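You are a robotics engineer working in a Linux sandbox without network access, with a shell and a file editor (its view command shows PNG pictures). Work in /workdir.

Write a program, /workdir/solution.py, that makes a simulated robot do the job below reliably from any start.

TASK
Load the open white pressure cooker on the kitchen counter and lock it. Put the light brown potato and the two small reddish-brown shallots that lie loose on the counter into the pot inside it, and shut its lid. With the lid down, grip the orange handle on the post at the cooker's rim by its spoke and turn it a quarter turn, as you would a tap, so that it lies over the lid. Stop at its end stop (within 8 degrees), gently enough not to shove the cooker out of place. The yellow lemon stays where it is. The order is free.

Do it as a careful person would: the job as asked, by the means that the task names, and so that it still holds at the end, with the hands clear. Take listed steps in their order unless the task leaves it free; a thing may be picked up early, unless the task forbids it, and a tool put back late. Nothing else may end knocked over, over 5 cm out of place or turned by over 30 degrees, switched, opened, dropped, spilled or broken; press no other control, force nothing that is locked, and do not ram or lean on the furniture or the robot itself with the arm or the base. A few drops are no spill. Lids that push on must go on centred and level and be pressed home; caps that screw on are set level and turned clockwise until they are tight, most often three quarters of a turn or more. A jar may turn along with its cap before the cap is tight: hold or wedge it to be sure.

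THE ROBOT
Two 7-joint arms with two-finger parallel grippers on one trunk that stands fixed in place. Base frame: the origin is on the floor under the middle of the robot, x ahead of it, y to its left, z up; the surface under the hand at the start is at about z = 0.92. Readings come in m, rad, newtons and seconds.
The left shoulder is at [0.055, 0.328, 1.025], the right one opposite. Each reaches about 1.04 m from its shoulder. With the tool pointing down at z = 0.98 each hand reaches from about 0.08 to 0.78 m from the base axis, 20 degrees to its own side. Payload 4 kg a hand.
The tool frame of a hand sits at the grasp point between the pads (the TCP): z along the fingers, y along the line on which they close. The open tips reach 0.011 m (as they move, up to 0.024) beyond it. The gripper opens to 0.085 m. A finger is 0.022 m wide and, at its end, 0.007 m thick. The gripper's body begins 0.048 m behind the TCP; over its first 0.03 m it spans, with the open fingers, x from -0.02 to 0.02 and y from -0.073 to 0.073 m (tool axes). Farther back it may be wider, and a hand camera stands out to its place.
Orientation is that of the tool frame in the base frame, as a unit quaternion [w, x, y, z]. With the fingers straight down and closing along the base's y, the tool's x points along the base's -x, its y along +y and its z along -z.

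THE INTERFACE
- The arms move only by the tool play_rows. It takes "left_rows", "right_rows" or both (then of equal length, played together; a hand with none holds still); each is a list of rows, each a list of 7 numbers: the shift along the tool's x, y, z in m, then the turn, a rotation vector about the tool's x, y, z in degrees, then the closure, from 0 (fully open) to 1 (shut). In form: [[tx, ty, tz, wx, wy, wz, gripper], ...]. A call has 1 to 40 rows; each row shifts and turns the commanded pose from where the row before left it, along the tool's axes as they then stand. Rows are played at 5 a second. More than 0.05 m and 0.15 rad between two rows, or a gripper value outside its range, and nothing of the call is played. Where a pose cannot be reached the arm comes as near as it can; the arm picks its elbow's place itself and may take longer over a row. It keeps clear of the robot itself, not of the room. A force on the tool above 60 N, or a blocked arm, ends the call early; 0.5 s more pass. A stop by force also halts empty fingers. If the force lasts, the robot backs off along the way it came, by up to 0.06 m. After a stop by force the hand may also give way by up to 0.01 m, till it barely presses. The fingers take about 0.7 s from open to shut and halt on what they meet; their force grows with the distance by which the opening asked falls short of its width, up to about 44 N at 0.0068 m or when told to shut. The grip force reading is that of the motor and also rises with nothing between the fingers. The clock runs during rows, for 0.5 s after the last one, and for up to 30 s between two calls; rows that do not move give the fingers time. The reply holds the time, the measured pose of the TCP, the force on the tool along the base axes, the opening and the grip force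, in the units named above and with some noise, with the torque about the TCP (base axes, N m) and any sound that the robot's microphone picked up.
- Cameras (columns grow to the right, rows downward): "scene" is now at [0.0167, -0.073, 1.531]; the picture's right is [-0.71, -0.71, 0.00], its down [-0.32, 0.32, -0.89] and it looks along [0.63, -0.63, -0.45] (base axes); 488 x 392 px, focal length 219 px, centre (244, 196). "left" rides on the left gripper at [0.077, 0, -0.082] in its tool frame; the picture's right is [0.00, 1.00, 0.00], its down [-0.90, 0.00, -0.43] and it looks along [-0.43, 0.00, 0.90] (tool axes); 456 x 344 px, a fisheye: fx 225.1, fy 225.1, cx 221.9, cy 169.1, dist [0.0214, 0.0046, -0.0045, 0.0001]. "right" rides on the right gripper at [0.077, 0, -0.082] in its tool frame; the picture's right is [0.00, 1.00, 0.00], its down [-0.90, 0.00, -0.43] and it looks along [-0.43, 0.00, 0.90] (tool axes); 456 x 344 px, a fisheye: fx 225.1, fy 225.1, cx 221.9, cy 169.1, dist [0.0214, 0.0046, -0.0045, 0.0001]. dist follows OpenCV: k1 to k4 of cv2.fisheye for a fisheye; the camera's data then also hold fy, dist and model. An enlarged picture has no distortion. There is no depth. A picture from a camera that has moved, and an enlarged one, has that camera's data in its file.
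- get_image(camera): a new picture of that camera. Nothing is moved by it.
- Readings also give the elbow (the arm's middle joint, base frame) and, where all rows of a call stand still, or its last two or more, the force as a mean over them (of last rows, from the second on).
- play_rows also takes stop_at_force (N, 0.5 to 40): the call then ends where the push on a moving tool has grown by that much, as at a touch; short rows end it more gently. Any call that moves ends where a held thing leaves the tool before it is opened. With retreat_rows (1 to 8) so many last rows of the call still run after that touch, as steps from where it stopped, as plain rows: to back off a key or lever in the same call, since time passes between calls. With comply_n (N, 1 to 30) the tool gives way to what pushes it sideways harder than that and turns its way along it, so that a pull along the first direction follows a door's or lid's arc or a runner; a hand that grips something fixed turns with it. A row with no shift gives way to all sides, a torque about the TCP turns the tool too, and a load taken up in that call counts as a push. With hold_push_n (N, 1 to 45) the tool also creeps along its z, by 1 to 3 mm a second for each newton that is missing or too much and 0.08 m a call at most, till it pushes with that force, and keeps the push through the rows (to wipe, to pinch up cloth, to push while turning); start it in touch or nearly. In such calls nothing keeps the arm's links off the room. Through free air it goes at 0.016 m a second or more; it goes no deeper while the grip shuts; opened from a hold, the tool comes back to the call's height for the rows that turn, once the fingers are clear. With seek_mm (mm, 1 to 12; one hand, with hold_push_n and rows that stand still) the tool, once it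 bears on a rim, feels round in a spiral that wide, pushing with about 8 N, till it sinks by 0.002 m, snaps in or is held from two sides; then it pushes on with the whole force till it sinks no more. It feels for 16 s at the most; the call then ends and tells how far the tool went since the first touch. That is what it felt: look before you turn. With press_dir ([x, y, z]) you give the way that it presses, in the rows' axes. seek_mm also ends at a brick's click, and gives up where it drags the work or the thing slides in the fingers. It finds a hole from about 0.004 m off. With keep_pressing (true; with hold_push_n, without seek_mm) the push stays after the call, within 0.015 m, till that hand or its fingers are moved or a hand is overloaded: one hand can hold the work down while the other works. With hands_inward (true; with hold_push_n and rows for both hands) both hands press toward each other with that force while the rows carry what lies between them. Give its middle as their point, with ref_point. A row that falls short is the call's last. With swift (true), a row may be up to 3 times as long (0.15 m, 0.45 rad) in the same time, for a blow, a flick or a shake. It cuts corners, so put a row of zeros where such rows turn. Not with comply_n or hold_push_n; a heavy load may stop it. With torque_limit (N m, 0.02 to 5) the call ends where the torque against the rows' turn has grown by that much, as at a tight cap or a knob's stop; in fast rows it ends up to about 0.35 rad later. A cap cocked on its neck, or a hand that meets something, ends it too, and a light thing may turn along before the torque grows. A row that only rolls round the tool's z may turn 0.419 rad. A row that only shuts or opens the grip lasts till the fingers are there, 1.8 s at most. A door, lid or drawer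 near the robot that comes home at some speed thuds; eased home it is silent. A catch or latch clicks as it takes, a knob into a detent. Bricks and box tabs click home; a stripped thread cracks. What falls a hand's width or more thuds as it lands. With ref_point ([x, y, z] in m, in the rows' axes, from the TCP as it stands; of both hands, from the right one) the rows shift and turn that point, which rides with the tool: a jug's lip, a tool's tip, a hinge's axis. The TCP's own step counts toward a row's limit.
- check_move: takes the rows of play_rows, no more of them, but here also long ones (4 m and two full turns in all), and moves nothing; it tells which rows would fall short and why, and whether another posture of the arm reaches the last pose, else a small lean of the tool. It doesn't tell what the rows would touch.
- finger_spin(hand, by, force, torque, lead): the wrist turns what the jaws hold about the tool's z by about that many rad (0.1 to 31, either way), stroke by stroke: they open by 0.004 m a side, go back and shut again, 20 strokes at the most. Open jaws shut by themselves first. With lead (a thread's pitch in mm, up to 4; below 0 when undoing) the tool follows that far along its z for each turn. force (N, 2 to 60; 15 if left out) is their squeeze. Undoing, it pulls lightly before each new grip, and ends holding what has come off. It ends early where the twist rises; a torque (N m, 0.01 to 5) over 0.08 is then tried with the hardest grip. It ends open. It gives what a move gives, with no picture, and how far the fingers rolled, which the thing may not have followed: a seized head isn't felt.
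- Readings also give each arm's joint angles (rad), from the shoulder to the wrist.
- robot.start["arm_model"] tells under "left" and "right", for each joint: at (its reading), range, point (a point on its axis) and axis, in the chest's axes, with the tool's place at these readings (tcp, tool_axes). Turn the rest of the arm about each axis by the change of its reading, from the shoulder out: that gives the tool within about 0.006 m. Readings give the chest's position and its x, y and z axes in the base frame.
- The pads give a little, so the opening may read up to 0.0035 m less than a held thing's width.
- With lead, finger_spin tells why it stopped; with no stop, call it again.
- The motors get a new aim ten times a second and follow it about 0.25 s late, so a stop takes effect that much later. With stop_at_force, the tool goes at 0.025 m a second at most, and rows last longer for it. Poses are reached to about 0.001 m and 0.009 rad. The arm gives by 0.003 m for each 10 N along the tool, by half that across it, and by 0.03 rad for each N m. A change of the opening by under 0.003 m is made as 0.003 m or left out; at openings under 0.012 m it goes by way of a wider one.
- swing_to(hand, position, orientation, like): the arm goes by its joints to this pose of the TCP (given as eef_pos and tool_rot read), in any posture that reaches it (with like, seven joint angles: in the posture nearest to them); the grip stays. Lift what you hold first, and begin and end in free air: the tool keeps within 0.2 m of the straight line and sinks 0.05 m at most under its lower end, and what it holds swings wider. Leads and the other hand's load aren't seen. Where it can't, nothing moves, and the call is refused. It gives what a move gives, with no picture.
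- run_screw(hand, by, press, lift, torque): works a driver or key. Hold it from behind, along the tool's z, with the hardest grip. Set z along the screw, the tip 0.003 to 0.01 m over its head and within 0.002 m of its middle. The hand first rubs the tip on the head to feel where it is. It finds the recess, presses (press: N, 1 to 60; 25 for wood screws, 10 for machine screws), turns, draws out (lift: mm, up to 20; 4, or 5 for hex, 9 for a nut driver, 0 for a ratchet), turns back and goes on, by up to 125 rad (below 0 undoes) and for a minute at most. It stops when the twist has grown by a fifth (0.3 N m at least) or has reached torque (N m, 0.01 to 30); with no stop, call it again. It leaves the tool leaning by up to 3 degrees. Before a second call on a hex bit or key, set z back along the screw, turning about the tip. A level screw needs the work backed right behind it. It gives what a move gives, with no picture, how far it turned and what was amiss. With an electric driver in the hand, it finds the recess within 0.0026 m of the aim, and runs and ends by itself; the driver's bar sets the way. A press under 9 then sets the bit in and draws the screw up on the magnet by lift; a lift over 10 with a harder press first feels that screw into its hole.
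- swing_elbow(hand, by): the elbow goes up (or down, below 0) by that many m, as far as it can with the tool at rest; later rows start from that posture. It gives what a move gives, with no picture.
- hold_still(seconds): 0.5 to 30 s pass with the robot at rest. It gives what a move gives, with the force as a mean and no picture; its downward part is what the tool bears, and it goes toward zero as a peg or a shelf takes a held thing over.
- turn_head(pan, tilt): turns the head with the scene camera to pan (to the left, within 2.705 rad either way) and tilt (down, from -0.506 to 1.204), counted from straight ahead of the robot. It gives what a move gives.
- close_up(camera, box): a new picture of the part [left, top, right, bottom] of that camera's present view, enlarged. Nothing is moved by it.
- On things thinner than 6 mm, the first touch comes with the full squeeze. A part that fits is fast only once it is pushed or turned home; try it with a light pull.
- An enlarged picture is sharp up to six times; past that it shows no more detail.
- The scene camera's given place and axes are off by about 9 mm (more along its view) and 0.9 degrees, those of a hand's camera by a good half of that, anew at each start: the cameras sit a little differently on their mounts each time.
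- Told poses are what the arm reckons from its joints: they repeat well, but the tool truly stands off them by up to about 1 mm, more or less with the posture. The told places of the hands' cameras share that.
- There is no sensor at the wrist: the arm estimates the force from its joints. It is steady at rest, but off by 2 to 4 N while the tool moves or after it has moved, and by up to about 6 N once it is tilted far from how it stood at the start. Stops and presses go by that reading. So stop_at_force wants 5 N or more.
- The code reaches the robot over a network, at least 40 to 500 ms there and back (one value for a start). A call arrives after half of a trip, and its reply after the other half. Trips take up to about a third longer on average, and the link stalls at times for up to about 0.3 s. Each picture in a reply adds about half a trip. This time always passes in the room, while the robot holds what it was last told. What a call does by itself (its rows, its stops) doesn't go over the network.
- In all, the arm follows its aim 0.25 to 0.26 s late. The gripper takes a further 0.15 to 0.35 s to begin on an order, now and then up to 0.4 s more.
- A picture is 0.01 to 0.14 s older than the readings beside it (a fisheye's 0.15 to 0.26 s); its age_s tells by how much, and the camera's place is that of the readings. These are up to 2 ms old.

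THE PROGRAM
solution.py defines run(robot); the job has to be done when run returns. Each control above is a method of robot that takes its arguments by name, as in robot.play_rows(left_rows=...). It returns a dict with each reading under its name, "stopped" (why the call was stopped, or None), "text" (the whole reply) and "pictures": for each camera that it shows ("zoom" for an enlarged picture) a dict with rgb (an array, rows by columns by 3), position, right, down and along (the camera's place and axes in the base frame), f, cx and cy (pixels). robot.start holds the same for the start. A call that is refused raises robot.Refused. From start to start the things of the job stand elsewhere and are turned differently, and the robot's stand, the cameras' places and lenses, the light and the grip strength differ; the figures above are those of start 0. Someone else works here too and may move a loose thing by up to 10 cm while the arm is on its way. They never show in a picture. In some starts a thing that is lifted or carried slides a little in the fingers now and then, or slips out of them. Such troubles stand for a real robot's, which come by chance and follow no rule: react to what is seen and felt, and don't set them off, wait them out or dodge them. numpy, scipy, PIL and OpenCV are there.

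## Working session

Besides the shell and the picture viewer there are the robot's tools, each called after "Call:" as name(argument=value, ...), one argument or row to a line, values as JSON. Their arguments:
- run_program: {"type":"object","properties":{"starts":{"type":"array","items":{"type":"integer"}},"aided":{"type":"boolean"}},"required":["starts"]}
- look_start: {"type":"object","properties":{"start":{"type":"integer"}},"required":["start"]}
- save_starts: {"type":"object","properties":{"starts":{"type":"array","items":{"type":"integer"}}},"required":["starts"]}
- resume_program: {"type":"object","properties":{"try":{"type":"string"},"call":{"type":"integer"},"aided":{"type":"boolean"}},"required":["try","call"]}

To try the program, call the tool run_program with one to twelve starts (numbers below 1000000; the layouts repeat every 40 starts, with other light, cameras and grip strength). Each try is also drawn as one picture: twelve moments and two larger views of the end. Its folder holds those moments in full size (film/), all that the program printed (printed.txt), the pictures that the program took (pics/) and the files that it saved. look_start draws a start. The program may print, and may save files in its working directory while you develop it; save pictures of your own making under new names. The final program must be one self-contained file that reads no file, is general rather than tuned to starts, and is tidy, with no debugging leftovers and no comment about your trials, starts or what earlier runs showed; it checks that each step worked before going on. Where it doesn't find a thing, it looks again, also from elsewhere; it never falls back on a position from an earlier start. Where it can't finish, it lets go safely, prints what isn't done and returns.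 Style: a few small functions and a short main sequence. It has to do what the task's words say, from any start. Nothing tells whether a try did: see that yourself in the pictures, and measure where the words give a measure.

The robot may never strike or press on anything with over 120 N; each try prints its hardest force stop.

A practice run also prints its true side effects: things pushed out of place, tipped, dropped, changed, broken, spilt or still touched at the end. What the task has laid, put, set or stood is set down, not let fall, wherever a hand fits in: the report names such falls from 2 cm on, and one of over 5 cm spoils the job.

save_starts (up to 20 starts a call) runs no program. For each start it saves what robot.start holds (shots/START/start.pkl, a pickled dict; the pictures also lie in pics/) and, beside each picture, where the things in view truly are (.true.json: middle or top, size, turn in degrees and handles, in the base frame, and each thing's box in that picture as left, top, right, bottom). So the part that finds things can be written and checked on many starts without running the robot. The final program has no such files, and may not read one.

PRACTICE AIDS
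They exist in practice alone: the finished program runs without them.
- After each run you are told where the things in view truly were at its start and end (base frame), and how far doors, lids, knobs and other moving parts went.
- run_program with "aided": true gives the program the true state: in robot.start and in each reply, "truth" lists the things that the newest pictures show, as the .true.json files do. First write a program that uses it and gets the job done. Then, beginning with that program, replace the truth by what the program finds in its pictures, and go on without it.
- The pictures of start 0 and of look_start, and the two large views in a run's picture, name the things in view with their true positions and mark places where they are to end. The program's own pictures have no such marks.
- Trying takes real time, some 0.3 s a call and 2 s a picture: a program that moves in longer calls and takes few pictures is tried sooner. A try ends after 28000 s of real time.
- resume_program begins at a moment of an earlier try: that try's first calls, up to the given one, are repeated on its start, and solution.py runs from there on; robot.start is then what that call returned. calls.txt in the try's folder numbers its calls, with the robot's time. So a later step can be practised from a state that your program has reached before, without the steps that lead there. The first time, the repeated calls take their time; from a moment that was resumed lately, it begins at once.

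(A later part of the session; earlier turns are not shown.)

```bash
cd /workdir; md5sum solution.py bak/final_candidate.py runs/027_start17764/solution.py; grep -n 'FAULT\|log(\|Logged\|truth\|pickle\|open(' solution.py; python3 - <<'EOF'
import glob,json,numpy as np
from PIL import Image, ImageDraw
W=Image.new('RGB',(330*4,330*3))
for k,d in enumerate(sorted(glob.glob('runs/027_*'))):
    Z=sorted(glob.glob(d+'/pics/*zoom.png')); p=Z[-4]
    i=Image.open(p).convert('RGB').resize((330,330),Image.LANCZOS); ImageDraw.Draw(i).text((3,3),d[9:]+' '+p[-12:-9]+f' of {len(Z)}',fill=(255,0,0)); W.paste(i,(330*(k%4),330*(k//4)))
W.save('view/m.png')
EOF
```

```text
5b8bac5b4d10413e2575faf5914946cb  solution.py
5b8bac5b4d10413e2575faf5914946cb  bak/final_candidate.py
5b8bac5b4d10413e2575faf5914946cb  runs/027_start17764/solution.py
467:        logs = np.log(rgb / np.median(rgb[(darkest >= low) & (darkest <= high)], 0))
```

View /workdir/view/m.png

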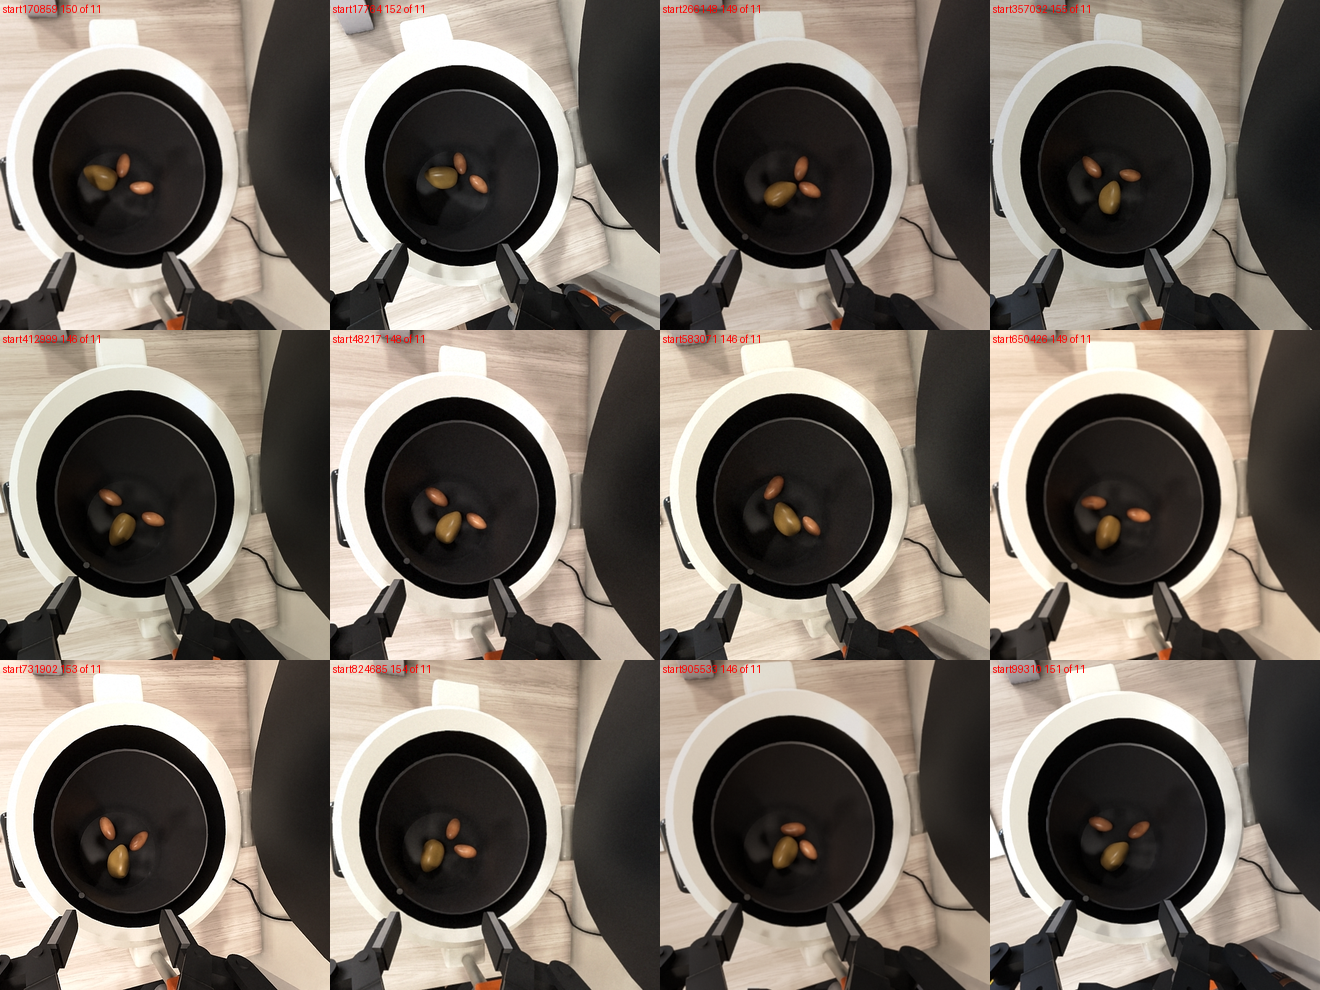

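View /workdir/runs/027_start650426/film.png

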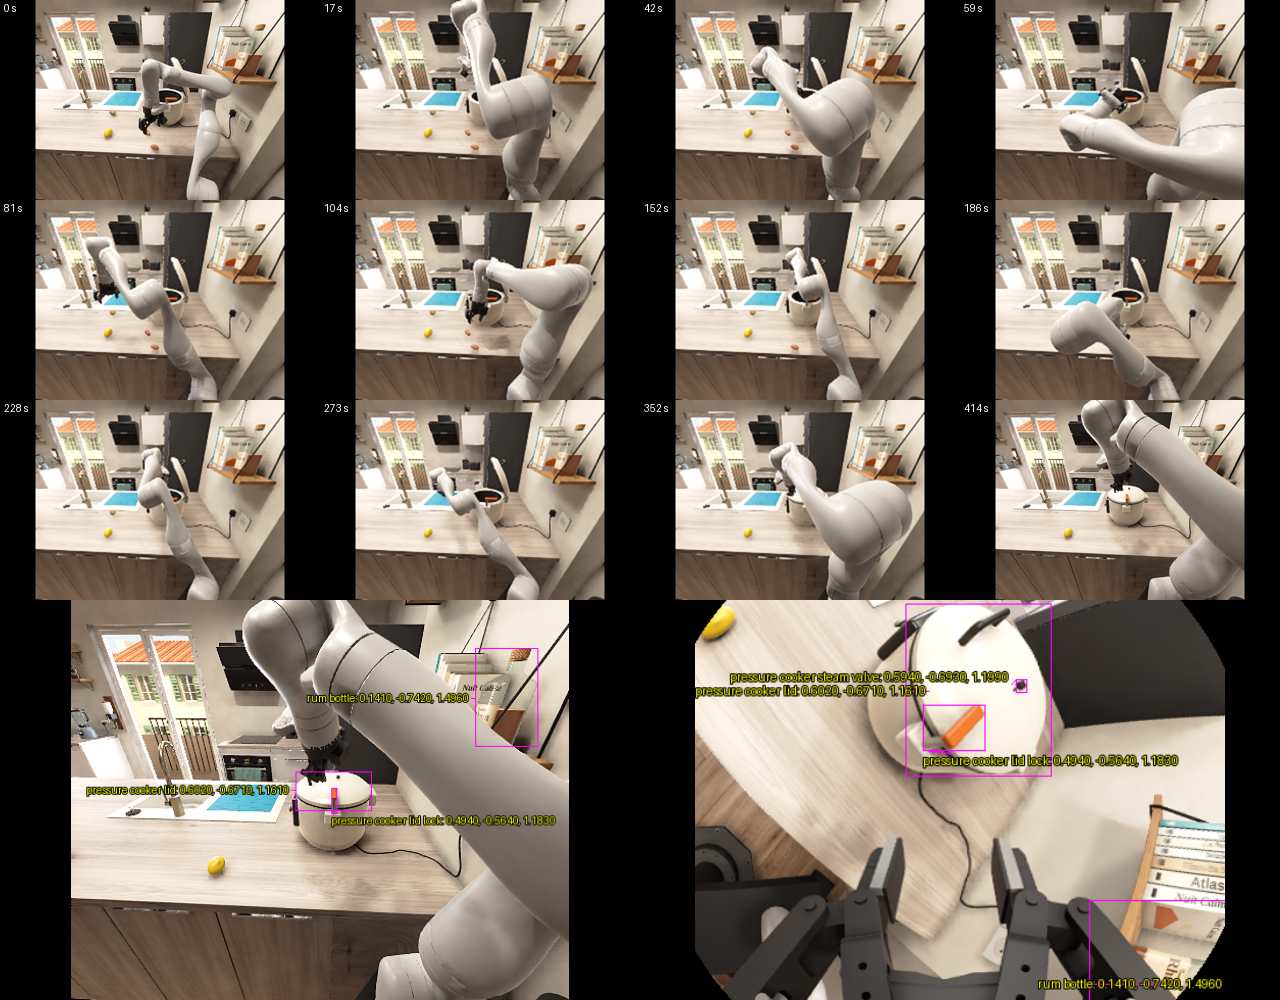

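```bash
cd /workdir && md5sum solution.py bak/final_candidate.py && python3 -m py_compile solution.py && echo compiles && wc -l solution.py && grep -nE "truth|open\(|pickle|imwrite|imread|\.save\(" solution.py || true
```

```text
5b8bac5b4d10413e2575faf5914946cb  solution.py
5b8bac5b4d10413e2575faf5914946cb  bak/final_candidate.py
compiles
1043 solution.py
```

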